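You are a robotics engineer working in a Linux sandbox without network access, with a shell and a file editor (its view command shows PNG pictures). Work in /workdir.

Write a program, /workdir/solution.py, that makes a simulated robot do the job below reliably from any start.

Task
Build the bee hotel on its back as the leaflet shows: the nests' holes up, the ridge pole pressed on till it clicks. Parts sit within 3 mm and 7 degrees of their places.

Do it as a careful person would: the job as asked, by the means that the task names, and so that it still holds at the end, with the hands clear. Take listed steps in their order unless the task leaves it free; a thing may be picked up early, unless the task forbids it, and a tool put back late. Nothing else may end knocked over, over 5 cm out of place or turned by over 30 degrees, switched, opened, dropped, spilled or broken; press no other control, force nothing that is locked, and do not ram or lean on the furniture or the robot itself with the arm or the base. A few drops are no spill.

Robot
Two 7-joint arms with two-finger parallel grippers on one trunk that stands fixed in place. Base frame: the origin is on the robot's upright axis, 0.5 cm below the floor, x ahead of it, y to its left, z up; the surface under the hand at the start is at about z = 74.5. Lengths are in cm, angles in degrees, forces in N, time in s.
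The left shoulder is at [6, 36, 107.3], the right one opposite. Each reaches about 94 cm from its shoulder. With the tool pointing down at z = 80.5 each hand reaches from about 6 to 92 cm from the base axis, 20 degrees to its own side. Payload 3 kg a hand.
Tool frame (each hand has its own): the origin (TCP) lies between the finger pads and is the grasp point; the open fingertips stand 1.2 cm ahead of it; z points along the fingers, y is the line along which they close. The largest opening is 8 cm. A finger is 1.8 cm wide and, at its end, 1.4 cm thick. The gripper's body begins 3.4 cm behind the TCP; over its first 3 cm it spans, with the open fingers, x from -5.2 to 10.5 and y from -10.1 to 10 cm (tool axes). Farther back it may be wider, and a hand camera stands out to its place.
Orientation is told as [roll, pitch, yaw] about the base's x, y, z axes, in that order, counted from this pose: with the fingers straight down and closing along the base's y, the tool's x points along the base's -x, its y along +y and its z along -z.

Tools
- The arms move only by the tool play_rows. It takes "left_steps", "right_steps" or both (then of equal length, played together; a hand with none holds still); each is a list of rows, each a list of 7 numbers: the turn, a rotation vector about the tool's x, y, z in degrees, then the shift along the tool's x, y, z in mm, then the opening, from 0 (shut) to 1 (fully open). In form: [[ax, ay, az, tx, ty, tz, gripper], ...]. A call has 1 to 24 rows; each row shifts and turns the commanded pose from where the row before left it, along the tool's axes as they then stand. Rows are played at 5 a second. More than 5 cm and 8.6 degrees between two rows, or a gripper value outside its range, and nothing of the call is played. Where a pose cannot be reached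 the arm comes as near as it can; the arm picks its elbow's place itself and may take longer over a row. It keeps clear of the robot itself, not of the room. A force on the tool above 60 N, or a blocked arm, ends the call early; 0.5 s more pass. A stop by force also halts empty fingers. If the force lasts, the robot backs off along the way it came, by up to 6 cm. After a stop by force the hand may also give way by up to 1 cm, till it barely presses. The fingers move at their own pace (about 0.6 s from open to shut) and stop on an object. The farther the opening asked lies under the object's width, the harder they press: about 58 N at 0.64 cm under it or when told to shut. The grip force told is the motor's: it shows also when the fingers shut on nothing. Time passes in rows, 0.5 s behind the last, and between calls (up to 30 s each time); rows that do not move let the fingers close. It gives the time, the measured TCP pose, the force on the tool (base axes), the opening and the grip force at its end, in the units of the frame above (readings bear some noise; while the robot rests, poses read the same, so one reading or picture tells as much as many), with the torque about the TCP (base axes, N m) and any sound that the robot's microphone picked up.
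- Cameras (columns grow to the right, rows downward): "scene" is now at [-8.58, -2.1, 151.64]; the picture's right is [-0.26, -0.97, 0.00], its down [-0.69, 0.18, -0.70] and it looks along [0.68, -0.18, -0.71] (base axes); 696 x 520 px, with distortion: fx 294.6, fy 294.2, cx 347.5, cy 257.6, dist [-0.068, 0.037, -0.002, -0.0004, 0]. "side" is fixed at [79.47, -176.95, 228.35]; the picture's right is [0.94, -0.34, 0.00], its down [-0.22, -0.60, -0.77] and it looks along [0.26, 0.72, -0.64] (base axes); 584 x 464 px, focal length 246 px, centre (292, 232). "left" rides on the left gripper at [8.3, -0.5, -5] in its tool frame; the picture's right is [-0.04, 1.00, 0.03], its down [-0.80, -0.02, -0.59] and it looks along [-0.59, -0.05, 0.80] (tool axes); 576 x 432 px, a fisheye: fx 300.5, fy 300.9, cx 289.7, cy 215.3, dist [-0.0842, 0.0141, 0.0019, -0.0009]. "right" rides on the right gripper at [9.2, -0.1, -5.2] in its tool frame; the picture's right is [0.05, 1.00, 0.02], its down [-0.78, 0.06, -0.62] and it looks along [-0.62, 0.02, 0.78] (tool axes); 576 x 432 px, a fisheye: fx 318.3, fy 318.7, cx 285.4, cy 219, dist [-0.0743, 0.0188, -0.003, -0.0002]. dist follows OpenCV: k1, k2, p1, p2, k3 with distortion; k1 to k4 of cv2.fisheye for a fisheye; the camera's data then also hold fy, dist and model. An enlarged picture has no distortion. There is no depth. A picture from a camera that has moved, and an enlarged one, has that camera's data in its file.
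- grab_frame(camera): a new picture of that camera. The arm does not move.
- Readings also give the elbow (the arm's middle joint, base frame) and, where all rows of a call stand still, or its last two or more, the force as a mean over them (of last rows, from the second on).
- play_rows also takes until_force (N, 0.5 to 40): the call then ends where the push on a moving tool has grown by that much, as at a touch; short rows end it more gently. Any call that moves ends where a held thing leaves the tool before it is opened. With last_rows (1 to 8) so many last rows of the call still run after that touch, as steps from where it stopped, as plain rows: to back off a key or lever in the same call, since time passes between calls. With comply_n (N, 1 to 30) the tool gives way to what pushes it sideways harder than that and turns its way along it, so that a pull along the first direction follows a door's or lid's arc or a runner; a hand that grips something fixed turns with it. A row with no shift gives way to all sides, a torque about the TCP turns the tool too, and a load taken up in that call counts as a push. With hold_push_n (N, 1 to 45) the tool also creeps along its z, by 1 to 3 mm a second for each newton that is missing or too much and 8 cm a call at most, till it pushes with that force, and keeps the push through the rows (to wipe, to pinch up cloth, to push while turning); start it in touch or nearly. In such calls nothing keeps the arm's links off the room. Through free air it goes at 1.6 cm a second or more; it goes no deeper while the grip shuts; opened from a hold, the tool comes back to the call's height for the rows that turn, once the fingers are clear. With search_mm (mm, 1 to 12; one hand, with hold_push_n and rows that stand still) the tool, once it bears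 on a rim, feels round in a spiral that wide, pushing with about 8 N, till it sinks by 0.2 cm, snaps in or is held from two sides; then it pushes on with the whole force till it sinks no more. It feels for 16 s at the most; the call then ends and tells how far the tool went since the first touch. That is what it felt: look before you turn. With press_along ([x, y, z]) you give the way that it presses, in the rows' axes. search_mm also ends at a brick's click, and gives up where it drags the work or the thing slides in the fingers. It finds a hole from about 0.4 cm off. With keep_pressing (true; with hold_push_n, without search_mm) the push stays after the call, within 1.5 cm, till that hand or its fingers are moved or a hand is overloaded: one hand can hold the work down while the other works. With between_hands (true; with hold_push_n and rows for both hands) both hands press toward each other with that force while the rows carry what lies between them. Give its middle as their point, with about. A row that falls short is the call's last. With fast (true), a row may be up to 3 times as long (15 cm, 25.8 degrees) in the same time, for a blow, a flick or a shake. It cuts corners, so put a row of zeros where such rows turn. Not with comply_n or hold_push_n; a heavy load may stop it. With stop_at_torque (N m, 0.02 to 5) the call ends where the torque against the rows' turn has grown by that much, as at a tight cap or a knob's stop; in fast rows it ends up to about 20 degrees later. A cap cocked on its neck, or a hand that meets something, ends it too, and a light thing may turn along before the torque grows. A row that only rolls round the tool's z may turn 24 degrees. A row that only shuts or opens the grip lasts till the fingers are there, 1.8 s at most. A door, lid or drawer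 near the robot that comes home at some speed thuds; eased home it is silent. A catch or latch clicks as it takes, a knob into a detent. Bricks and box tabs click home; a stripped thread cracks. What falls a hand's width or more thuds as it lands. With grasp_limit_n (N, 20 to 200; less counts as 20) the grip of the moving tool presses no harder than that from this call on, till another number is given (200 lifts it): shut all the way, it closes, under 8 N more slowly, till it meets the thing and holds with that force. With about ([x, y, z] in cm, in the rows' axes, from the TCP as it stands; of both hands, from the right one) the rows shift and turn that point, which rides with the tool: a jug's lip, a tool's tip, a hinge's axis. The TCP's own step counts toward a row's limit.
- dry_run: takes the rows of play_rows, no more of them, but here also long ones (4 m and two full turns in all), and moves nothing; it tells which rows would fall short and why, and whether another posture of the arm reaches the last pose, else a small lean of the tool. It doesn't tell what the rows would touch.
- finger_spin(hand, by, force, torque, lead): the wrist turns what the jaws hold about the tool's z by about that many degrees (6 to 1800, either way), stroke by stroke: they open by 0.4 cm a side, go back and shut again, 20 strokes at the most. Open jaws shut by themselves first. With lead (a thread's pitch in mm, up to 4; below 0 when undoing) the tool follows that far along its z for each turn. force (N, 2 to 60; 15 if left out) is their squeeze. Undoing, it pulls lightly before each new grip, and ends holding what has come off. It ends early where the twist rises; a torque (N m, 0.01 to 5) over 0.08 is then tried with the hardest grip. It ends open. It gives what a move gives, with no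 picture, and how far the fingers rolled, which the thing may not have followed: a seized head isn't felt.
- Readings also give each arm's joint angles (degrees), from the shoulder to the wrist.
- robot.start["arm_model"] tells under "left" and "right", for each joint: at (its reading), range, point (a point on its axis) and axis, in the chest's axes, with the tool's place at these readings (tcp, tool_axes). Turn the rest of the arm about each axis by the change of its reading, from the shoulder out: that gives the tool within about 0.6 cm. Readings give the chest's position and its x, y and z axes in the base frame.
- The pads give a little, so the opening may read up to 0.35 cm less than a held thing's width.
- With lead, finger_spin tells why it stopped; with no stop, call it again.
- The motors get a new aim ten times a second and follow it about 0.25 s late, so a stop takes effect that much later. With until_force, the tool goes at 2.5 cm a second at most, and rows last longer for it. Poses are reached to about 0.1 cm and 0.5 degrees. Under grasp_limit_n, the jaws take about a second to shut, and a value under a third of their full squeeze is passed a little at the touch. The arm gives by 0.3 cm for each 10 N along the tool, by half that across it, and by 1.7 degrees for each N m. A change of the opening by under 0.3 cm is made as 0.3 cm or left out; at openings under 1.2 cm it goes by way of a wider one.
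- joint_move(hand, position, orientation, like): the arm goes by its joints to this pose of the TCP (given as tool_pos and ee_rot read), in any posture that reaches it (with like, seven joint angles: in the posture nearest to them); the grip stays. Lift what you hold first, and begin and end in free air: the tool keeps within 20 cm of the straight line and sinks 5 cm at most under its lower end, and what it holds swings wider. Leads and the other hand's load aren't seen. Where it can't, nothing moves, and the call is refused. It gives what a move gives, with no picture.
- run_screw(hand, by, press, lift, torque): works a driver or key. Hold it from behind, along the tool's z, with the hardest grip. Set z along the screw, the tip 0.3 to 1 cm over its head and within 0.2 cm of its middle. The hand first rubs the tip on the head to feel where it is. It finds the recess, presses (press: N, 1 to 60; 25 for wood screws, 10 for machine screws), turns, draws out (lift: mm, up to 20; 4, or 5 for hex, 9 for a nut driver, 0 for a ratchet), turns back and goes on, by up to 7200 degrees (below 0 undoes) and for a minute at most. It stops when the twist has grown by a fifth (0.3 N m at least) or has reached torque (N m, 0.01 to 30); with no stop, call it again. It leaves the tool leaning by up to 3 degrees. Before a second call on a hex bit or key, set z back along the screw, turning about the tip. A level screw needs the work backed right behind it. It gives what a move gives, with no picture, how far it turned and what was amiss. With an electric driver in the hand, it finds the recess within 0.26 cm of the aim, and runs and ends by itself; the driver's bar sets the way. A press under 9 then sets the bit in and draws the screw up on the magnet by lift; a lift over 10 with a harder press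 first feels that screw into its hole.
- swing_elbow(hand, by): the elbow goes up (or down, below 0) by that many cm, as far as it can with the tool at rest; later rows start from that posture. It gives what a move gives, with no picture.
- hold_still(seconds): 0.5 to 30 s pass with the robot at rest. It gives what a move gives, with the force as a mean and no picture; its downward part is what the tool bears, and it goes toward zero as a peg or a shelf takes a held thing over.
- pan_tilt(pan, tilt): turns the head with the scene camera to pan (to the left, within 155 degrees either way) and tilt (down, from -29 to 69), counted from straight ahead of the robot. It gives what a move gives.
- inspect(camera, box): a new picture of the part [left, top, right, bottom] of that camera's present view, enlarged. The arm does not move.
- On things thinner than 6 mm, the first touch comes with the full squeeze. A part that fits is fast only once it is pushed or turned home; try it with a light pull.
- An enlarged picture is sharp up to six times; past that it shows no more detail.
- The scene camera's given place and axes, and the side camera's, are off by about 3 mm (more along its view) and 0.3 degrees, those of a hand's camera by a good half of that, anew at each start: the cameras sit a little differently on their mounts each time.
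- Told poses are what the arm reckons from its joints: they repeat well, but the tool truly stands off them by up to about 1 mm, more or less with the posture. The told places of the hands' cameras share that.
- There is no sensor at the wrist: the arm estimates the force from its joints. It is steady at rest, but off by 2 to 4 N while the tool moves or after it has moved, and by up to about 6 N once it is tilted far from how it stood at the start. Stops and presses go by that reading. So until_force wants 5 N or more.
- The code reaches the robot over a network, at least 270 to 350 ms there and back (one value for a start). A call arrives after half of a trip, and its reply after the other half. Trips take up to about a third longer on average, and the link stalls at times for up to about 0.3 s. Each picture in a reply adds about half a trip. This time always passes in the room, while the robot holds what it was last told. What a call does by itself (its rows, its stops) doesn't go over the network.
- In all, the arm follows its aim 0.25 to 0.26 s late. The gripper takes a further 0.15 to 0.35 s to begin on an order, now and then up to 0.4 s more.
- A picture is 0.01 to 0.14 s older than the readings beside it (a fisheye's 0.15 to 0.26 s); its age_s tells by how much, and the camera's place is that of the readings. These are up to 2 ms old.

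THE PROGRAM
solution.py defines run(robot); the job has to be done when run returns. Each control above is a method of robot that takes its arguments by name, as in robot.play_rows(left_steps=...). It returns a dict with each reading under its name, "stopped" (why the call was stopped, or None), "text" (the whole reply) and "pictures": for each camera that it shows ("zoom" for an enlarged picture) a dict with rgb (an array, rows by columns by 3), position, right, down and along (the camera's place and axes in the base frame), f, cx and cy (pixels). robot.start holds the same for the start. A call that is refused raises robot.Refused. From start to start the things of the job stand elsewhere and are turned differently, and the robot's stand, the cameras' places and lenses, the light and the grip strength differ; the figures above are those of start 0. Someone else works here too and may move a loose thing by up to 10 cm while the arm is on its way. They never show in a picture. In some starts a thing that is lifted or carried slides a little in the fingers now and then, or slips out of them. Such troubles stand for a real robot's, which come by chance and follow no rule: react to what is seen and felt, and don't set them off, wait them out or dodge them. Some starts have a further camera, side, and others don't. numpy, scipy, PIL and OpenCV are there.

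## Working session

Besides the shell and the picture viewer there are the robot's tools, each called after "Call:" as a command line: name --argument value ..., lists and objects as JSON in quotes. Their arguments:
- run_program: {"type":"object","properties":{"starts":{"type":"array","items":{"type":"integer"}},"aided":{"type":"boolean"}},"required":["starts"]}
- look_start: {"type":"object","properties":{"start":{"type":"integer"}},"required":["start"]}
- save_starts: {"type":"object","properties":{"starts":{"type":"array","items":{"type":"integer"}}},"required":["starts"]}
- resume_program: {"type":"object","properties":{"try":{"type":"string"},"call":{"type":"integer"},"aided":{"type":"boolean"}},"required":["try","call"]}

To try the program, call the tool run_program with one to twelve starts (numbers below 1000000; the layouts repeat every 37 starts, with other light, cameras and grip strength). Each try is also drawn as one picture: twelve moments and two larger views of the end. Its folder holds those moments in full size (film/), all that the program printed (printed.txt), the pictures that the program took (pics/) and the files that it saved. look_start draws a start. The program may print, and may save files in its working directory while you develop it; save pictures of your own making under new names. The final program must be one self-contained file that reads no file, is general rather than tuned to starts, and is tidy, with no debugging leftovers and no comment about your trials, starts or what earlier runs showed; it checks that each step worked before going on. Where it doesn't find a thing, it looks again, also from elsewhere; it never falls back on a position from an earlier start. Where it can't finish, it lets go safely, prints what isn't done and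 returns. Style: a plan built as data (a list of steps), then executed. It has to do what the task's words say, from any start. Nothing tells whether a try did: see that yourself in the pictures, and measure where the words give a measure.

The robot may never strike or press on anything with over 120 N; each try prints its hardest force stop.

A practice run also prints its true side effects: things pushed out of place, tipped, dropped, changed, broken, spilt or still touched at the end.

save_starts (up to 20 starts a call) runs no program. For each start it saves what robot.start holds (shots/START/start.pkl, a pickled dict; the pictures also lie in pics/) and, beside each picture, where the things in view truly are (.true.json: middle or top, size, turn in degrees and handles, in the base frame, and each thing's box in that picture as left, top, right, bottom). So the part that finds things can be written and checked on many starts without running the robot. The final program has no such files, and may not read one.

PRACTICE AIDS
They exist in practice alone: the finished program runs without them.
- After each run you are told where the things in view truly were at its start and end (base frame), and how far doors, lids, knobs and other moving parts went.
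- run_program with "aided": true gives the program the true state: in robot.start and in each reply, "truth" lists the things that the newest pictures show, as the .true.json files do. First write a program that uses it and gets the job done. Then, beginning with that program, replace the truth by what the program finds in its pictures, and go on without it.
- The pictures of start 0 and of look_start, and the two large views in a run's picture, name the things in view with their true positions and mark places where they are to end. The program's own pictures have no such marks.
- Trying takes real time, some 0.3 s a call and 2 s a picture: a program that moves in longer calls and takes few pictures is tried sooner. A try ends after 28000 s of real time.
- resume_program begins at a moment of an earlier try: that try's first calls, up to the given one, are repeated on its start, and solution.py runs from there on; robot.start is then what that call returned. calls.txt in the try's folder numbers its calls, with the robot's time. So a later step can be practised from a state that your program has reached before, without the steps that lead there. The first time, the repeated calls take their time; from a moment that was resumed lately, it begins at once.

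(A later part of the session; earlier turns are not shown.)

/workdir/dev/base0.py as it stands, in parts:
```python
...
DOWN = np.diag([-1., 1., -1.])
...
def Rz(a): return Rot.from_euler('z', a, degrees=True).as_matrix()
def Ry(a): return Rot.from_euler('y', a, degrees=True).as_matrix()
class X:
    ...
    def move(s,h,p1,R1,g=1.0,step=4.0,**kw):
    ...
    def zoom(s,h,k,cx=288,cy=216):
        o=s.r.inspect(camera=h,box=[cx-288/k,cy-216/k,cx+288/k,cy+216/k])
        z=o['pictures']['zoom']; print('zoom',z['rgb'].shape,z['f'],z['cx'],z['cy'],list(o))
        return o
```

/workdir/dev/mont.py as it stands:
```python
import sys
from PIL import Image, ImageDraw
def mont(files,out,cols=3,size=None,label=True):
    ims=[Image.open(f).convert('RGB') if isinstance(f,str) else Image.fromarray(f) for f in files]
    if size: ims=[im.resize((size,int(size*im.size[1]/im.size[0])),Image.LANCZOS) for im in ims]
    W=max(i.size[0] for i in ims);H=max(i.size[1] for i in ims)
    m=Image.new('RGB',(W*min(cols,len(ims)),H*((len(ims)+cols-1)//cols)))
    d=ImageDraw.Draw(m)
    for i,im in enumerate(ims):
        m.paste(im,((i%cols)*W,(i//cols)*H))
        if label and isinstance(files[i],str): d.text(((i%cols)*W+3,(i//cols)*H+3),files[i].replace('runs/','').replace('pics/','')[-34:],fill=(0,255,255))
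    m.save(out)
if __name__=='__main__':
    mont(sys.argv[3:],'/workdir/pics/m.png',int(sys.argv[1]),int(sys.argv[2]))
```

View /workdir/pics/m.png

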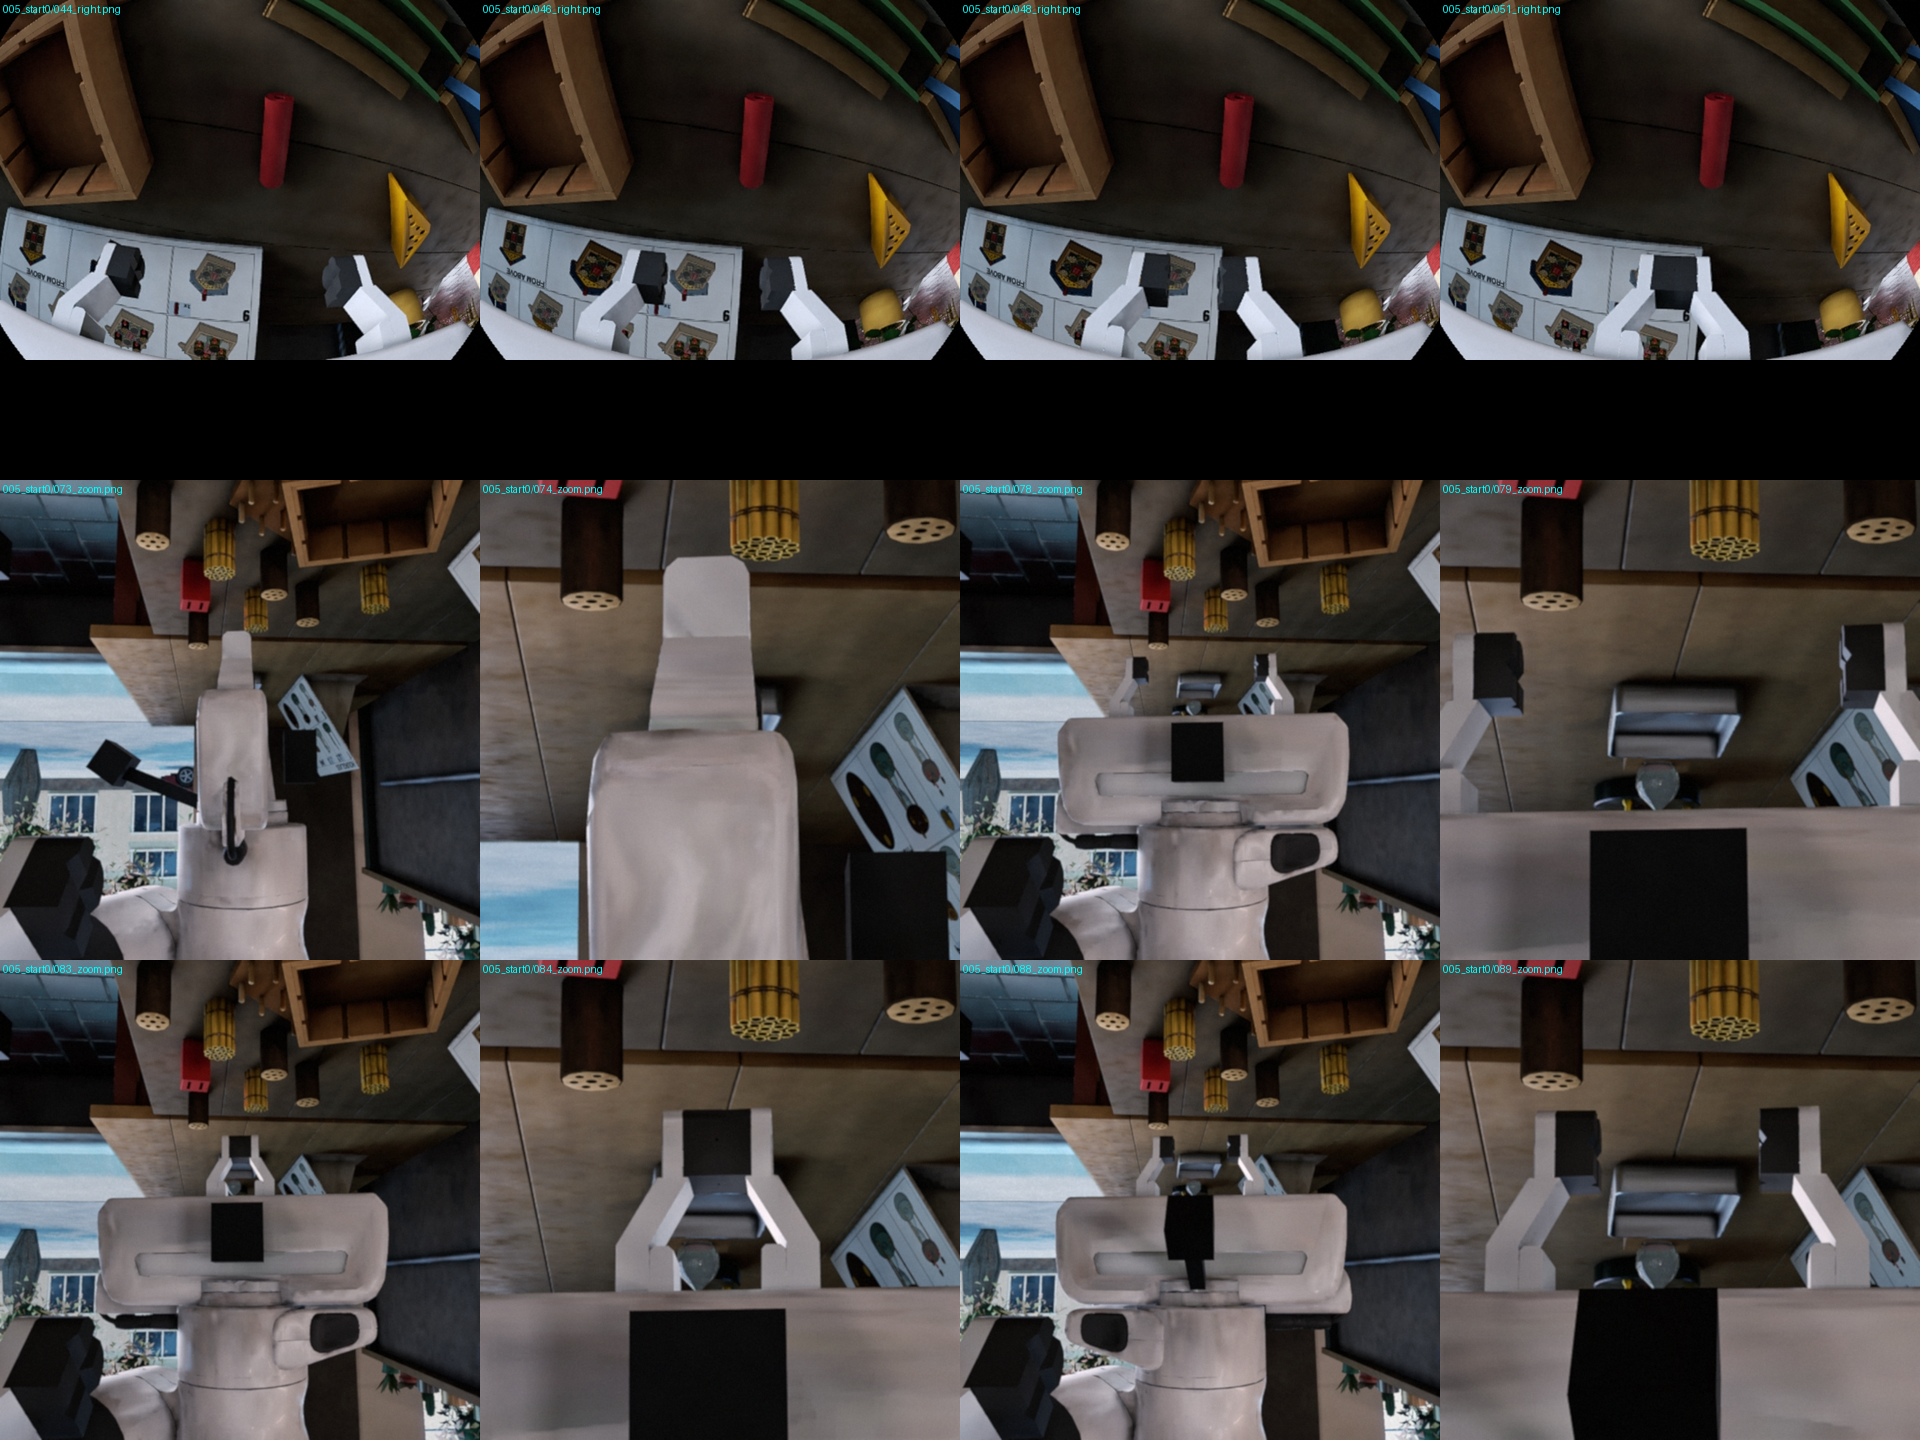

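```bash
cd /workdir
cat > dev/tri.py <<'EOF'
import json,numpy as np,cv2
D='/workdir/runs/004_start0/pics/'
def cam(n):
    c=json.load(open(D+'%03d_zoom.json'%n)); c['R']=np.array([c['right'],c['down'],c['along']]).T; c['p']=np.array(c['position']); c['im']=cv2.imread(D+'%03d_zoom.png'%n); return c
def ray(c,u,v): d=c['R']@np.array([(u-c['cx'])/c['f'],(v-c['cy'])/c['f'],1]); return d/np.linalg.norm(d)
def tri(obs):
    A=np.zeros((3,3));b=np.zeros(3)
    for n,u,v in obs:
        c=cam(n); d=ray(c,u,v); M=np.eye(3)-np.outer(d,d); A+=M;b+=M@c['p']
    return np.linalg.solve(A,b)
def ortho(c,o,ex,ey,w,h,res):
    xs=np.arange(-w,w,res);ys=np.arange(h,-h,-res)
    P=np.array(o)+xs[None,:,None]*np.array(ex)+ys[:,None,None]*np.array(ey)
    q=(P-c['p'])@c['R']; u=q[...,0]/q[...,2]*c['f']+c['cx']; v=q[...,1]/q[...,2]*c['f']+c['cy']
    im=cv2.remap(c['im'],u.astype('f4'),v.astype('f4'),cv2.INTER_CUBIC); im=(255*(im/255.)**.6).astype('uint8')
    for x in range(-int(w),int(w)+1):
        for y in range(-int(h),int(h)+1): cv2.circle(im,(int(round((x+w)/res)),int(round((h-y)/res))),2 if x*y==0 else 1,(255,255,0),-1)
    return im
def ax(a): a=np.radians(a); return np.array([np.cos(a),np.sin(a),0]),np.array([-np.sin(a),np.cos(a),0])
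if __name__=='__main__':
    k=576/500
    ex,ey=ax(100); o=np.array([64.6,-27.9,74.53])
    def T(name,*obs):
        p=tri([(n,(u%500)*k,(v%500)*k) for n,u,v in obs])-o; print(name,np.round([p@ex,p@ey,p[2]],2))
    T('apexpeg',(17,257,58),(20,762,62),(22,1428,146),(25,1563,155),(30,750,746))
    T('roofpeg in',(17,195,89),(20,687,98),(22,1358,116),(25,1568,222),(30,666,787))
    T('roofpeg in',(17,316,96),(20,830,106),(22,1426,215),(25,1626,121),(30,826,797))
    T('gabpeg',(17,201,139),(20,696,154),(22,1316,157),(25,1617,242),(30,675,855))
    T('gabpeg',(17,303,146),(20,813,162),(22,1374,236),(25,1669,160),(30,812,863))
    T('roofpeg out',(20,941,182),(22,1420,324),(25,1755,58))
    T('apex plate',(17,255,46),(20,764,16),(30,750,717))
    T('rim corner',(17,80,152),(20,566,197),(22,1219,79),(25,1585,352),(27,31,557))
    T('rim corner',(17,423,172),(20,938,217),(22,1413,348),(25,1760,79),(27,475,585))
    T('rim corner',(20,598,437),(22,1172,475)) 
    T('eave',(20,973,172),(25,1790,12))
    a=ortho(cam(27),o+[0,0,5.8],ex,ey,12,12,.03); b=ortho(cam(20),o+[0,0,1.2]+6*ey,ex,ey,12,6,.03)
    ex,ey=ax(29); g=ortho(cam(50),[80.1,11.7,78.93],ex,ey,8,4,.02)
    ex,ey=ax(69); d=ortho(cam(55),np.array([50.2,2.4,77.55])+.3*ey,ex,[0,0,1],8,4,.02)
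    d2=ortho(cam(53),np.array([52.1,1.7,79.75]),ex,ey,8,4,.02)
    cv2.imwrite('/workdir/pics/m.png',np.vstack([np.hstack([a,np.vstack([b,g])]),np.hstack([d,d2])]))
EOF
python3 dev/tri.py
```

```text
apexpeg [ 0.13 10.13  3.87]
roofpeg in [-2.96  8.38  3.83]
roofpeg in [3.19 8.4  3.87]
gabpeg [-2.51  5.85  3.98]
gabpeg [2.72 5.82 3.97]
roofpeg out [8.64 5.21 4.1 ]
apex plate [ 0.12 11.45  1.57]
rim corner [-8.11  4.54  5.86]
rim corner [8.31 4.51 5.83]
rim corner [-3.84  1.68 18.37]
eave [10.79  4.78  2.12]
```

View /workdir/pics/m.png

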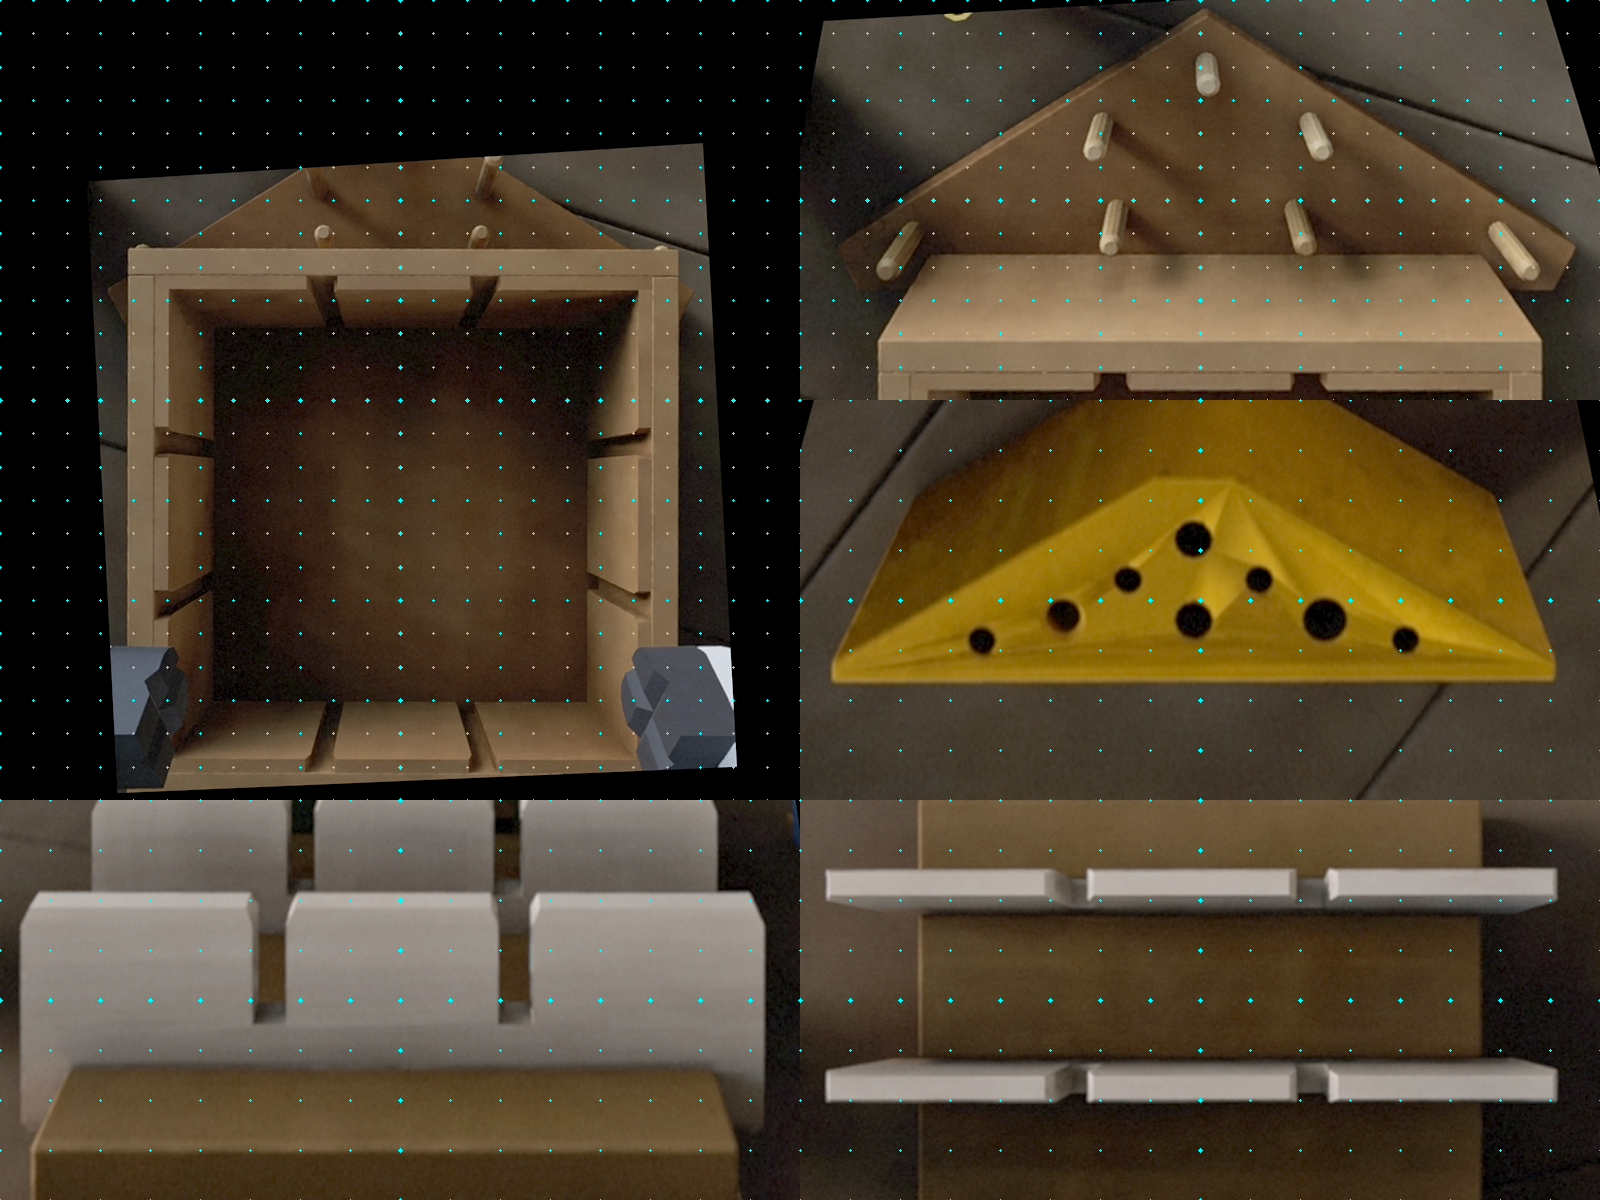

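```bash
cd /workdir
cat dev/base0.py > solution.py; cat >> solution.py <<'EOF'
def run(robot):
    x=X(robot)
    def at(h,c,tilt,yaw=0):
        cp,cR=x.cam[h]; a=np.degrees(np.arctan2(-cR[0,2],cR[2,2]))
        R=Rz(yaw)@Ry(a-tilt)@DOWN; x.move(h,np.array(c)-R@cp,R); x.last=robot.hold_still(seconds=.5)
    x.move('left',[40,50,108],DOWN)
    for h,s in (('right',-1),('left',1)):
        for c,t in (([46,48*s,118],15),([62,44*s,118],30),([50,14*s,118],15),([62,14*s,118],30)):
            at(h,c,t); robot.inspect(camera=h,box=[113,0,463,350])
        at(h,[62,10*s,112],62,-10*s); robot.inspect(camera=h,box=[113,0,463,350])
        if h=='right': x.move(h,[40,50*s,108],DOWN)
EOF
```

```text
(no output)
```

Call:
run_program --starts '[37,38,39,40,41,42]'

```text
start 37: the program ran to its end; ended at 47 s after 32 calls; force stops 0; side effects: none; picture: runs/006_start37/film.png
truly, at the start (base frame, cm): bee hotel shell middle [64.6, -27.9, 77.4], turned 100.0 degrees; slotted divider middle [50.2, 2.4, 77.5], turned 69.0 degrees; slotted divider middle [54.0, 1.0, 77.5], turned 69.0 degrees; slotted divider middle [57.8, -0.5, 77.5], turned 69.0 degrees; slotted divider middle [61.5, -1.9, 77.5], turned 69.0 degrees; drilled log middle [44.5, -64.5, 77.7], turned -57.0 degrees; cane bundle middle [48.8, -13.3, 77.7], turned -7.0 degrees; drilled log middle [44.6, -28.7, 77.7], turned -12.0 degrees; cane bundle middle [73.7, -49.2, 77.7], turned -16.0 degrees; slotted nest block middle [46.7, -46.2, 77.7], turned -14.0 degrees; cane bundle middle [51.3, -36.5, 77.7], turned -16.0 degrees; drilled log middle [58.3, -43.3, 77.7], turned -16.0 degrees; cane bundle middle [55.5, -56.2, 77.7], turned 17.0 degrees; drilled log middle [64.0, -54.1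, 77.7], turned -37.0 degrees; gable block middle [80.1, 11.7, 76.7], turned 29.0 degrees; roof board middle [60.9, 16.7, 79.1], turned -119.0 degrees
truly, at the end (base frame, cm): bee hotel shell middle [64.6, -27.9, 77.4], turned 100.0 degrees; slotted divider middle [50.2, 2.4, 77.5], turned 69.0 degrees; slotted divider middle [54.0, 1.0, 77.5], turned 69.0 degrees; slotted divider middle [57.8, -0.5, 77.5], turned 69.0 degrees; slotted divider middle [61.5, -1.9, 77.5], turned 69.0 degrees; drilled log middle [44.5, -64.5, 77.7], turned -57.0 degrees; cane bundle middle [48.8, -13.3, 77.7], turned -7.0 degrees; drilled log middle [44.6, -28.7, 77.7], turned -12.0 degrees; cane bundle middle [73.7, -49.2, 77.7], turned -16.0 degrees; slotted nest block middle [46.7, -46.2, 77.7], turned -14.0 degrees; cane bundle middle [51.3, -36.5, 77.7], turned -16.0 degrees; drilled log middle [58.3, -43.3, 77.7], turned -16.0 degrees; cane bundle middle [55.5, -56.2, 77.7], turned 17.0 degrees; drilled log middle [64.0, -54.1, 77.7], turned -37.0 degrees; gable block middle [80.1, 11.7, 76.7], turned 29.0 degrees; roof board middle [60.9, 16.7, 79.1], turned -119.0 degrees
move left [ 40.  50. 108.] err [ 0.07 -0.13  0.  ] [0. 0. 0.] None 3.9 [0.4, -1.2, -0.4] []
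move right [ 53.15 -48.11 110.42] err [ 0.07  0.   -0.05] [ 0.03  0.01 -0.1 ] None 5.6 [1.0, -1.4, -1.8] []
move right [ 70.87 -44.11 112.53] err [ 0.02 -0.07 -0.03] [-0.1   0.11  0.  ] None 9.3 [2.6, 0.3, -0.9] []
move right [ 57.15 -14.11 110.42] err [0.01 0.06 0.01] [0.02 0.11 0.29] None 13.8 [1.0, -0.3, -1.0] []
move right [ 70.87 -14.11 112.53] err [ 0.06  0.07 -0.02] [ 0.2   0.31 -0.  ] None 17.4 [2.6, -1.0, -2.4] []
move right [ 72.28  -8.3  112.06] err [-0.07 -0.04  0.07] [-0.15 -0.09 -0.08] None 21.2 [3.7, -0.8, 0.6] []
move right [ 40. -50. 108.] err [-0.11  0.09 -0.2 ] [ 0.  -0.5  0.2] None 26.9 [2.0, 1.5, -1.5] []
move left [ 52.22  47.79 109.7 ] err [0.06 0.   0.14] [ 0.04 -0.29 -0.09] None 28.5 [-0.6, 0.0, -0.6] []
move left [ 70.15  43.79 111.59] err [-0.05  0.02 -0.16] [-0.13  0.01  0.2 ] None 32.9 [1.0, -0.9, -0.2] []
move left [ 56.22  13.79 109.7 ] err [ 0.03 -0.01  0.07] [ 0.   -0.29  0.  ] None 37.5 [1.1, 0.0, -2.1] []
move left [ 70.15  13.79 111.59] err [0.12 0.01 0.01] [0.07 0.51 0.2 ] None 41.1 [0.7, -0.9, 0.0] []
move left [ 72.12   8.   110.88] err [-0.03  0.02  0.03] [-0.34 -0.39 -0.09] None 44.8 [0.2, -0.2, -0.2] []

start 38: the program ran to its end; ended at 47 s after 32 calls; force stops 0; side effects: none; picture: runs/006_start38/film.png
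truly, at the start (base frame, cm): bee hotel shell middle [74.9, -11.2, 77.1], turned -112.0 degrees; slotted divider middle [79.3, 9.2, 77.2], turned -91.0 degrees; slotted divider middle [71.4, 9.3, 77.2], turned 89.0 degrees; slotted divider middle [75.3, 9.3, 77.2], turned 89.0 degrees; slotted divider middle [67.4, 9.3, 77.2], turned -91.0 degrees; drilled log middle [78.0, -56.4, 77.4], turned 58.0 degrees; cane bundle middle [56.1, -3.2, 77.4], turned 41.0 degrees; drilled log middle [63.9, -40.0, 77.4], turned 165.0 degrees; cane bundle middle [76.1, -31.8, 77.4], turned -40.0 degrees; slotted nest block middle [86.1, -50.5, 77.4], turned 129.0 degrees; cane bundle middle [66.7, -30.7, 77.4], turned -143.0 degrees; drilled log middle [82.2, -38.3, 77.4], turned -90.0 degrees; cane bundle middle [61.4, -32.3, 77.4], turned -30.0 degrees; drilled log middle [57.4, -21.9, 77.4], turned -94.0 degrees; gable block middle [77.1, 22.2, 76.4], turned 179.0 degrees; roof board middle [77.3, 31.3, 78.7], turned 101.0 degrees
truly, at the end (base frame, cm): bee hotel shell middle [74.9, -11.2, 77.1], turned -112.0 degrees; slotted divider middle [79.3, 9.2, 77.2], turned -91.0 degrees; slotted divider middle [71.4, 9.3, 77.2], turned 89.0 degrees; slotted divider middle [75.3, 9.3, 77.2], turned 89.0 degrees; slotted divider middle [67.4, 9.3, 77.2], turned -91.0 degrees; drilled log middle [78.0, -56.4, 77.4], turned 58.0 degrees; cane bundle middle [56.1, -3.2, 77.4], turned 41.0 degrees; drilled log middle [63.9, -40.0, 77.4], turned 165.0 degrees; cane bundle middle [76.1, -31.8, 77.4], turned -40.0 degrees; slotted nest block middle [86.1, -50.5, 77.4], turned 129.0 degrees; cane bundle middle [66.7, -30.7, 77.4], turned -143.0 degrees; drilled log middle [82.2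, -38.3, 77.4], turned -90.0 degrees; cane bundle middle [61.4, -32.3, 77.4], turned -30.0 degrees; drilled log middle [57.4, -21.9, 77.4], turned -94.0 degrees; gable block middle [77.1, 22.2, 76.4], turned 179.0 degrees; roof board middle [77.3, 31.3, 78.7], turned 101.0 degrees
move left [ 40.  50. 108.] err [ 0.   -0.03 -0.05] [ 0.1 -0.  -0.3] None 2.7 [-0.1, 3.7, -1.1] []
move right [ 52.38 -48.15 110.26] err [-0.02 -0.16  0.01] [ 0.03  0.06 -0.09] None 4.8 [1.1, 0.8, 0.8] []
move right [ 70.16 -44.15 112.17] err [0.09 0.05 0.1 ] [-0.1  -0.04 -0.  ] None 8.5 [-0.4, 1.1, 1.8] []
move right [ 56.38 -14.15 110.26] err [-0.03  0.05 -0.05] [ 0.1  -0.23  0.28] None 12.9 [0.8, 0.1, 1.3] []
move right [ 70.16 -14.15 112.17] err [ 0.04 -0.01 -0.13] [ 0.22  0.66 -0.2 ] None 16.4 [0.4, 1.0, 1.1] []
move right [ 71.89  -8.41 111.38] err [0.04 0.02 0.11] [ 0.15 -0.14 -0.09] None 20.0 [0.1, 1.4, 0.7] []
move right [ 40. -50. 108.] err [-0.02  0.13 -0.29] [-0.1 -0.   0.1] None 26.2 [-1.4, 0.4, 1.8] []
move left [ 52.66  47.51 110.59] err [-0.13  0.06  0.12] [ 0.17 -0.23  0.09] None 28.6 [2.3, 0.8, -0.1] []
move left [ 70.35  43.51 112.57] err [ 0.06 -0.08 -0.08] [-0.21  0.27  0.1 ] None 32.4 [0.6, 1.2, 1.7] []
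move left [ 56.66  13.51 110.59] err [ 0.03 -0.09 -0.07] [ 0.2  -0.23  0.  ] None 37.6 [1.6, 2.1, 1.0] []
move left [ 70.35  13.51 112.57] err [ 0.01 -0.03 -0.08] [-0.13  0.37  0.4 ] None 41.0 [0.2, 1.0, -0.8] []
move left [ 71.72   7.79 111.82] err [-0.03 -0.03 -0.01] [-0.45 -0.13 -0.09] None 44.7 [-1.1, 3.6, -1.5] []

start 39: the program ran to its end; ended at 48 s after 32 calls; force stops 0; side effects: none; picture: runs/006_start39/film.png
truly, at the start (base frame, cm): bee hotel shell middle [69.4, -1.3, 76.2], turned 173.0 degrees; slotted divider middle [60.1, 20.7, 76.3], turned -92.0 degrees; slotted divider middle [64.1, 20.5, 76.3], turned -92.0 degrees; slotted divider middle [56.2, 20.9, 76.3], turned 88.0 degrees; slotted divider middle [68.1, 20.4, 76.3], turned 88.0 degrees; drilled log middle [78.6, -36.6, 76.5], turned 82.0 degrees; cane bundle middle [89.0, -19.6, 76.5], turned -178.0 degrees; drilled log middle [57.1, -26.4, 76.5], turned -152.0 degrees; cane bundle middle [58.9, -49.9, 76.5], turned 71.0 degrees; slotted nest block middle [52.4, -35.2, 76.5], turned 13.0 degrees; cane bundle middle [73.1, -16.1, 76.5], turned -175.0 degrees; drilled log middle [70.0, -23.7, 76.5], turned 162.0 degrees; cane bundle middle [50.1, -26.0, 76.5], turned 84.0 degrees; drilled log middle [51.3, -4.6, 76.5], turned 22.0 degrees; gable block middle [87.1, 30.8, 75.6], turned -64.0 degrees; roof board middle [59.0, 40.5, 77.9], turned 89.0 degrees
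truly, at the end (base frame, cm): bee hotel shell middle [69.4, -1.3, 76.2], turned 173.0 degrees; slotted divider middle [60.1, 20.7, 76.3], turned -92.0 degrees; slotted divider middle [64.1, 20.5, 76.3], turned -92.0 degrees; slotted divider middle [56.2, 20.9, 76.3], turned 88.0 degrees; slotted divider middle [68.1, 20.4, 76.3], turned 88.0 degrees; drilled log middle [78.6, -36.6, 76.5], turned 82.0 degrees; cane bundle middle [89.0, -19.6, 76.5], turned -178.0 degrees; drilled log middle [57.1, -26.4, 76.5], turned -152.0 degrees; cane bundle middle [58.9, -49.9, 76.5], turned 71.0 degrees; slotted nest block middle [52.4, -35.2, 76.5], turned 13.0 degrees; cane bundle middle [73.1, -16.1, 76.5], turned -175.0 degrees; drilled log middle [70.0, -23.7, 76.5], turned 162.0 degrees; cane bundle middle [50.1, -26.0, 76.5], turned 84.0 degrees; drilled log middle [51.3, -4.6, 76.5], turned 22.0 degrees; gable block middle [87.1, 30.8, 75.6], turned -64.0 degrees; roof board middle [59.0, 40.5, 77.9], turned 89.0 degrees
move left [ 40.  50. 108.] err [ 0.09 -0.03 -0.05] [0. 0. 0.] None 3.1 [0.6, -1.8, 0.0] []
move right [ 52.86 -48.43 109.9 ] err [-0.06 -0.01  0.07] [-0.13  0.07 -0.19] None 5.1 [-1.1, 0.1, -0.9] []
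move right [ 70.72 -44.43 111.95] err [-0.07 -0.14  0.12] [-0.1  -0.23 -0.  ] None 9.5 [-0.2, -0.3, -1.7] []
move right [ 56.86 -14.43 109.9 ] err [ 0.17  0.07 -0.01] [0.   0.37 0.  ] None 14.7 [0.3, -0.2, -0.2] []
move right [ 70.72 -14.43 111.95] err [-0.02 -0.13  0.08] [ 0.2   0.27 -0.  ] None 18.1 [-2.5, -0.4, 0.6] []
move right [ 72.52  -8.58 111.49] err [ 0.04  0.03 -0.11] [-0.1  -0.03 -0.  ] None 22.4 [-0.2, -0.2, 1.7] []
move right [ 40. -50. 108.] err [-0.19  0.06 -0.11] [ 0.  -0.1  0.1] None 28.0 [0.2, 0.5, 0.7] []
move left [ 52.51  48.4  109.92] err [-0.   -0.05 -0.1 ] [-0.03  0.07 -0.19] None 29.8 [1.5, -1.9, -0.9] []
move left [ 70.38  44.4  111.88] err [-0.06 -0.11  0.04] [0.18 0.27 0.2 ] None 33.3 [1.6, -2.0, -1.4] []
move left [ 56.51  14.4  109.92] err [-0.03 -0.01 -0.07] [-0.26 -0.03 -0.09] None 37.8 [1.3, 0.0, -0.5] []
move left [ 70.38  14.4  111.88] err [-0.12  0.09  0.13] [ 0.12  0.07 -0.2 ] None 42.0 [1.0, -0.7, 0.2] []
move left [ 72.26   8.6  111.25] err [ 0.08 -0.   -0.  ] [-0.36 -0.03  0.09] None 45.6 [-0.1, -0.4, -0.9] []

start 40: the program ran to its end; ended at 46 s after 32 calls; force stops 0; side effects: none; picture: runs/006_start40/film.png
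truly, at the start (base frame, cm): bee hotel shell middle [78.1, -9.4, 77.6], turned 180.0 degrees; slotted divider middle [61.7, 15.1, 77.7], turned 82.0 degrees; slotted divider middle [57.5, 15.6, 77.7], turned 82.0 degrees; slotted divider middle [53.3, 16.2, 77.7], turned 82.0 degrees; slotted divider middle [65.8, 14.5, 77.7], turned 82.0 degrees; drilled log middle [60.7, -17.5, 77.9], turned -1.0 degrees; cane bundle middle [63.1, -30.0, 77.9], turned 145.0 degrees; drilled log middle [53.2, -17.6, 77.9], turned -82.0 degrees; cane bundle middle [57.2, -35.0, 77.9], turned -127.0 degrees; slotted nest block middle [66.0, -39.6, 77.9], turned -42.0 degrees; cane bundle middle [86.3, -28.5, 77.9], turned -115.0 degrees; drilled log middle [57.4, -44.8, 77.9], turned -8.0 degrees; cane bundle middle [72.6, -26.1, 77.9], turned 49.0 degrees; drilled log middle [77.5, -47.0, 77.9], turned 78.0 degrees; gable block middle [78.4, 34.3, 76.8], turned 108.0 degrees; roof board middle [64.9, 35.0, 79.3], turned 101.0 degrees
truly, at the end (base frame, cm): bee hotel shell middle [78.1, -9.4, 77.6], turned 180.0 degrees; slotted divider middle [61.7, 15.1, 77.7], turned 82.0 degrees; slotted divider middle [57.5, 15.6, 77.7], turned 82.0 degrees; slotted divider middle [53.3, 16.2, 77.7], turned 82.0 degrees; slotted divider middle [65.8, 14.5, 77.7], turned 82.0 degrees; drilled log middle [60.7, -17.5, 77.9], turned -1.0 degrees; cane bundle middle [63.1, -30.0, 77.9], turned 145.0 degrees; drilled log middle [53.2, -17.6, 77.9], turned -82.0 degrees; cane bundle middle [57.2, -35.0, 77.9], turned -127.0 degrees; slotted nest block middle [66.0, -39.6, 77.9], turned -42.0 degrees; cane bundle middle [86.3, -28.5, 77.9], turned -115.0 degrees; drilled log middle [57.4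, -44.8, 77.9], turned -8.0 degrees; cane bundle middle [72.6, -26.1, 77.9], turned 49.0 degrees; drilled log middle [77.5, -47.0, 77.9], turned 78.0 degrees; gable block middle [78.4, 34.3, 76.8], turned 108.0 degrees; roof board middle [64.9, 35.0, 79.3], turned 101.0 degrees
move left [ 40.  50. 108.] err [0.07 0.   0.06] [0. 0. 0.] None 3.5 [0.1, -0.9, 0.4] []
move right [ 52.66 -48.19 110.12] err [-0.02  0.01  0.01] [-0.13 -0.22  0.09] None 5.0 [0.0, 2.6, -0.6] []
move right [ 70.47 -44.19 112.11] err [0.03 0.01 0.05] [-0.08  0.08 -0.2 ] None 8.6 [-0.4, 0.8, 0.0] []
move right [ 56.66 -14.19 110.12] err [-0.01  0.04 -0.02] [ 0.3  -0.22  0.  ] None 12.9 [-1.2, 0.3, 0.3] []
move right [ 70.47 -14.19 112.11] err [0.03 0.03 0.03] [-0.19  0.48 -0.1 ] None 16.2 [0.8, -0.8, 0.5] []
move right [ 72.18  -8.39 111.5 ] err [ 0.01 -0.08 -0.09] [ 0.25  0.07 -0.09] None 19.7 [1.9, -1.9, 1.0] []
move right [ 40. -50. 108.] err [-0.11  0.07 -0.28] [-0.4 -0.5 -0. ] None 25.0 [0.9, 1.6, 0.7] []
move left [ 52.31  47.56 110.12] err [-0.18  0.12  0.13] [ 0.23 -0.26 -0.09] None 27.4 [-0.6, -1.9, -0.9] []
move left [ 70.14  43.56 112.02] err [ 0.11 -0.19 -0.09] [-0.11  0.04  0.1 ] None 31.6 [0.5, 0.0, -0.2] []
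move left [ 56.31  13.56 110.12] err [-0.    0.06 -0.05] [ 0.07  0.04 -0.19] None 36.1 [1.2, -1.6, -0.5] []
move left [ 70.14  13.56 112.02] err [ 0.   -0.05 -0.02] [-0.31  0.04  0.2 ] None 39.6 [-1.7, -0.2, -0.5] []
move left [ 71.84   7.82 111.24] err [-0.01 -0.05 -0.14] [ 0.25  0.04 -0.09] None 43.9 [-1.5, 1.2, -0.2] []

start 41: the program ran to its end; ended at 51 s after 32 calls; force stops 0; side effects: none; picture: runs/006_start41/film.png
truly, at the start (base frame, cm): bee hotel shell middle [64.5, 10.6, 77.7], turned -84.0 degrees; slotted divider middle [51.7, 28.6, 77.8], turned 114.0 degrees; slotted divider middle [55.3, 30.2, 77.8], turned 114.0 degrees; slotted divider middle [59.5, 30.5, 77.8], turned 114.0 degrees; slotted divider middle [62.6, 33.4, 77.8], turned 114.0 degrees; drilled log middle [64.3, -25.3, 78.0], turned 108.0 degrees; cane bundle middle [60.8, -5.3, 78.0], turned -173.0 degrees; drilled log middle [55.9, -31.6, 78.0], turned -44.0 degrees; cane bundle middle [82.1, -8.4, 78.0], turned 66.0 degrees; slotted nest block middle [74.8, -24.0, 78.0], turned 113.0 degrees; cane bundle middle [47.8, 0.6, 78.0], turned 52.0 degrees; drilled log middle [72.1, -17.4, 78.0], turned 134.0 degrees; cane bundle middle [51.6, -16.0, 78.0], turned -139.0 degrees; drilled log middle [79.3, 6.8, 78.0], turned -118.0 degrees; gable block middle [74.7, 36.7, 77.0], turned -78.0 degrees; roof board middle [45.0, 42.1, 79.3], turned 104.0 degrees
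truly, at the end (base frame, cm): bee hotel shell middle [64.5, 10.6, 77.7], turned -84.0 degrees; slotted divider middle [51.7, 28.6, 77.8], turned 114.0 degrees; slotted divider middle [55.3, 30.2, 77.8], turned 114.0 degrees; slotted divider middle [59.5, 30.5, 77.8], turned 114.0 degrees; slotted divider middle [62.6, 33.4, 77.8], turned 114.0 degrees; drilled log middle [64.3, -25.3, 78.0], turned 108.0 degrees; cane bundle middle [60.8, -5.3, 78.0], turned -173.0 degrees; drilled log middle [55.9, -31.6, 78.0], turned -44.0 degrees; cane bundle middle [82.1, -8.4, 78.0], turned 66.0 degrees; slotted nest block middle [74.8, -24.0, 78.0], turned 113.0 degrees; cane bundle middle [47.8, 0.6, 78.0], turned 52.0 degrees; drilled log middle [72.1, -17.4, 78.0], turned 134.0 degrees; cane bundle middle [51.6, -16.0, 78.0], turned -139.0 degrees; drilled log middle [79.3, 6.8, 78.0], turned -118.0 degrees; gable block middle [74.7, 36.7, 77.0], turned -78.0 degrees; roof board middle [45.0, 42.1, 79.3], turned 104.0 degrees
move left [ 40.  50. 108.] err [ 0.12 -0.09  0.05] [0. 0. 0.] None 2.7 [-2.7, -1.4, 0.9] []
move right [ 52.83 -47.77 110.43] err [-0.03 -0.07  0.02] [-0.11  0.17 -0.29] None 5.5 [0.2, 1.2, 2.6] []
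move right [ 70.56 -43.77 112.46] err [-0.05 -0.14  0.18] [ 0.19 -0.23  0.2 ] None 10.0 [0.3, 2.1, 1.3] []
move right [ 56.83 -13.77 110.43] err [ 0.15  0.08 -0.  ] [-0.33  0.17  0.1 ] None 15.4 [-1.1, 1.3, 2.2] []
move right [ 70.56 -13.77 112.46] err [-0.01 -0.06 -0.05] [ 0.3  -0.23  0.1 ] None 19.0 [0.3, 1.1, -0.5] []
move right [ 72.    -8.01 111.84] err [-0.03  0.18  0.01] [-0.3  -0.03  0.17] None 23.5 [0.2, -0.8, -0.4] []
move right [ 40. -50. 108.] err [ 0.02 -0.16  0.21] [-0.2  0.1 -0.1] None 29.0 [0.1, 1.5, 1.5] []
move left [ 52.58  48.2  109.85] err [-0.25  0.14  0.06] [-0.02 -0.03 -0.18] None 31.4 [0.1, -1.6, 0.0] []
move left [ 70.47  44.2  111.83] err [ 0.07 -0.06 -0.04] [0.27 0.07 0.2 ] None 35.9 [-1.2, -0.4, -0.2] []
move left [ 56.58  14.2  109.85] err [ 0.06 -0.01 -0.11] [-0.16  0.07 -0.09] None 41.2 [-1.0, -1.1, 0.3] []
move left [ 70.47  14.2  111.83] err [ 0.   -0.06  0.08] [0.   0.17 0.  ] None 45.5 [-0.9, -1.1, -0.4] []
move left [ 72.32   8.38 111.26] err [-0.    0.01  0.03] [ 0.02 -0.33  0.27] None 49.4 [-0.7, 0.0, 0.1] []

start 42: the program ran to its end; ended at 49 s after 32 calls; force stops 0; side effects: none; picture: runs/006_start42/film.png
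truly, at the start (base frame, cm): bee hotel shell middle [67.9, 3.4, 76.9], turned -101.0 degrees; slotted divider middle [67.4, 22.7, 77.0], turned 93.0 degrees; slotted divider middle [59.6, 22.2, 77.0], turned 93.0 degrees; slotted divider middle [63.5, 22.5, 77.0], turned 93.0 degrees; slotted divider middle [55.6, 22.0, 77.0], turned 93.0 degrees; drilled log middle [60.8, -14.7, 77.2], turned 93.0 degrees; cane bundle middle [75.7, -13.3, 77.2], turned 9.0 degrees; drilled log middle [48.3, -16.6, 77.2], turned -70.0 degrees; cane bundle middle [85.7, -27.4, 77.2], turned 95.0 degrees; slotted nest block middle [59.0, -23.0, 77.2], turned 64.0 degrees; cane bundle middle [59.9, -39.8, 77.2], turned -70.0 degrees; drilled log middle [55.7, -33.0, 77.2], turned 94.0 degrees; cane bundle middle [58.4, -47.6, 77.2], turned -95.0 degrees; drilled log middle [88.5, -37.9, 77.2], turned 45.0 degrees; gable block middle [76.1, 40.2, 76.2], turned -8.0 degrees; roof board middle [52.7, 37.7, 78.5], turned 88.0 degrees
truly, at the end (base frame, cm): bee hotel shell middle [67.9, 3.4, 76.9], turned -101.0 degrees; slotted divider middle [67.4, 22.7, 77.0], turned 93.0 degrees; slotted divider middle [59.6, 22.2, 77.0], turned 93.0 degrees; slotted divider middle [63.5, 22.5, 77.0], turned 93.0 degrees; slotted divider middle [55.6, 22.0, 77.0], turned 93.0 degrees; drilled log middle [60.8, -14.7, 77.2], turned 93.0 degrees; cane bundle middle [75.7, -13.3, 77.2], turned 9.0 degrees; drilled log middle [48.3, -16.6, 77.2], turned -70.0 degrees; cane bundle middle [85.7, -27.4, 77.2], turned 95.0 degrees; slotted nest block middle [59.0, -23.0, 77.2], turned 64.0 degrees; cane bundle middle [59.9, -39.8, 77.2], turned -70.0 degrees; drilled log middle [55.7, -33.0, 77.2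], turned 94.0 degrees; cane bundle middle [58.4, -47.6, 77.2], turned -95.0 degrees; drilled log middle [88.5, -37.9, 77.2], turned 45.0 degrees; gable block middle [76.1, 40.2, 76.2], turned -8.0 degrees; roof board middle [52.7, 37.7, 78.5], turned 88.0 degrees
move left [ 40.  50. 108.] err [-0.03  0.05  0.03] [ 0.3 -0.2  0. ] None 2.3 [1.0, 0.4, 1.4] []
move right [ 52.77 -47.91 110.49] err [ 0.01  0.14 -0.01] [0.04 0.18 0.19] None 5.5 [-1.8, 0.3, 0.6] []
move right [ 70.48 -43.91 112.49] err [-0.02 -0.1   0.13] [-0.1  -0.22 -0.  ] None 9.9 [1.6, 0.3, 0.2] []
move right [ 56.77 -13.91 110.49] err [-0.11 -0.08  0.01] [ 0.26  0.08 -0.19] None 14.3 [0.5, 0.9, -1.0] []
move right [ 70.48 -13.91 112.49] err [ 0.02 -0.02  0.01] [0.   0.28 0.  ] None 17.7 [-1.3, 0.6, -1.6] []
move right [ 71.94  -8.16 111.82] err [ 0.04 -0.   -0.1 ] [-0.   -0.22  0.18] None 22.1 [-2.6, 1.4, -1.2] []
move right [ 40. -50. 108.] err [0.01 0.1  0.12] [ 0.1 -0.3  0. ] None 28.3 [-1.6, -0.7, 0.5] []
move left [ 52.11  47.85 110.61] err [-0.05  0.1   0.05] [-0.1  -0.07 -0.  ] None 30.6 [0.2, 0.2, 0.0] []
move left [ 69.81  43.85 112.44] err [-0.   -0.04 -0.13] [-0.18  0.53 -0.2 ] None 34.5 [0.7, 0.9, 1.2] []
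move left [ 56.11  13.85 110.61] err [ 0.08 -0.08  0.08] [-0.03  0.03 -0.19] None 38.9 [0.2, 0.0, 0.2] []
move left [ 69.81  13.85 112.44] err [ 0.04 -0.12 -0.06] [ 0.01  0.23 -0.1 ] None 43.1 [0.2, 0.1, 1.2] []
move left [ 71.4    8.19 111.43] err [ 0.02 -0.04  0.05] [-0.09 -0.17 -0.18] None 46.9 [1.4, 1.2, 0.5] []
```

```bash
cd /workdir
python3 -c "
import sys,glob; sys.path.insert(0,'/workdir/dev')
from mont import mont
import numpy as np
from PIL import Image
F=[]
for s in (39,41): 
    f=sorted(glob.glob(f'runs/006_start{s}/pics/*zoom.png')); F+=[f[i] for i in (0,2,3,5,7,8)]
for s in range(37,43):
    f=sorted(glob.glob(f'runs/006_start{s}/pics/*zoom.png')); F.append(np.array(Image.open(f[4 if s!=41 else 9]).convert('RGB'))[::-1,::-1].copy())
mont(F,'/workdir/pics/m.png',6,333)"
```

```text
(no output)
```

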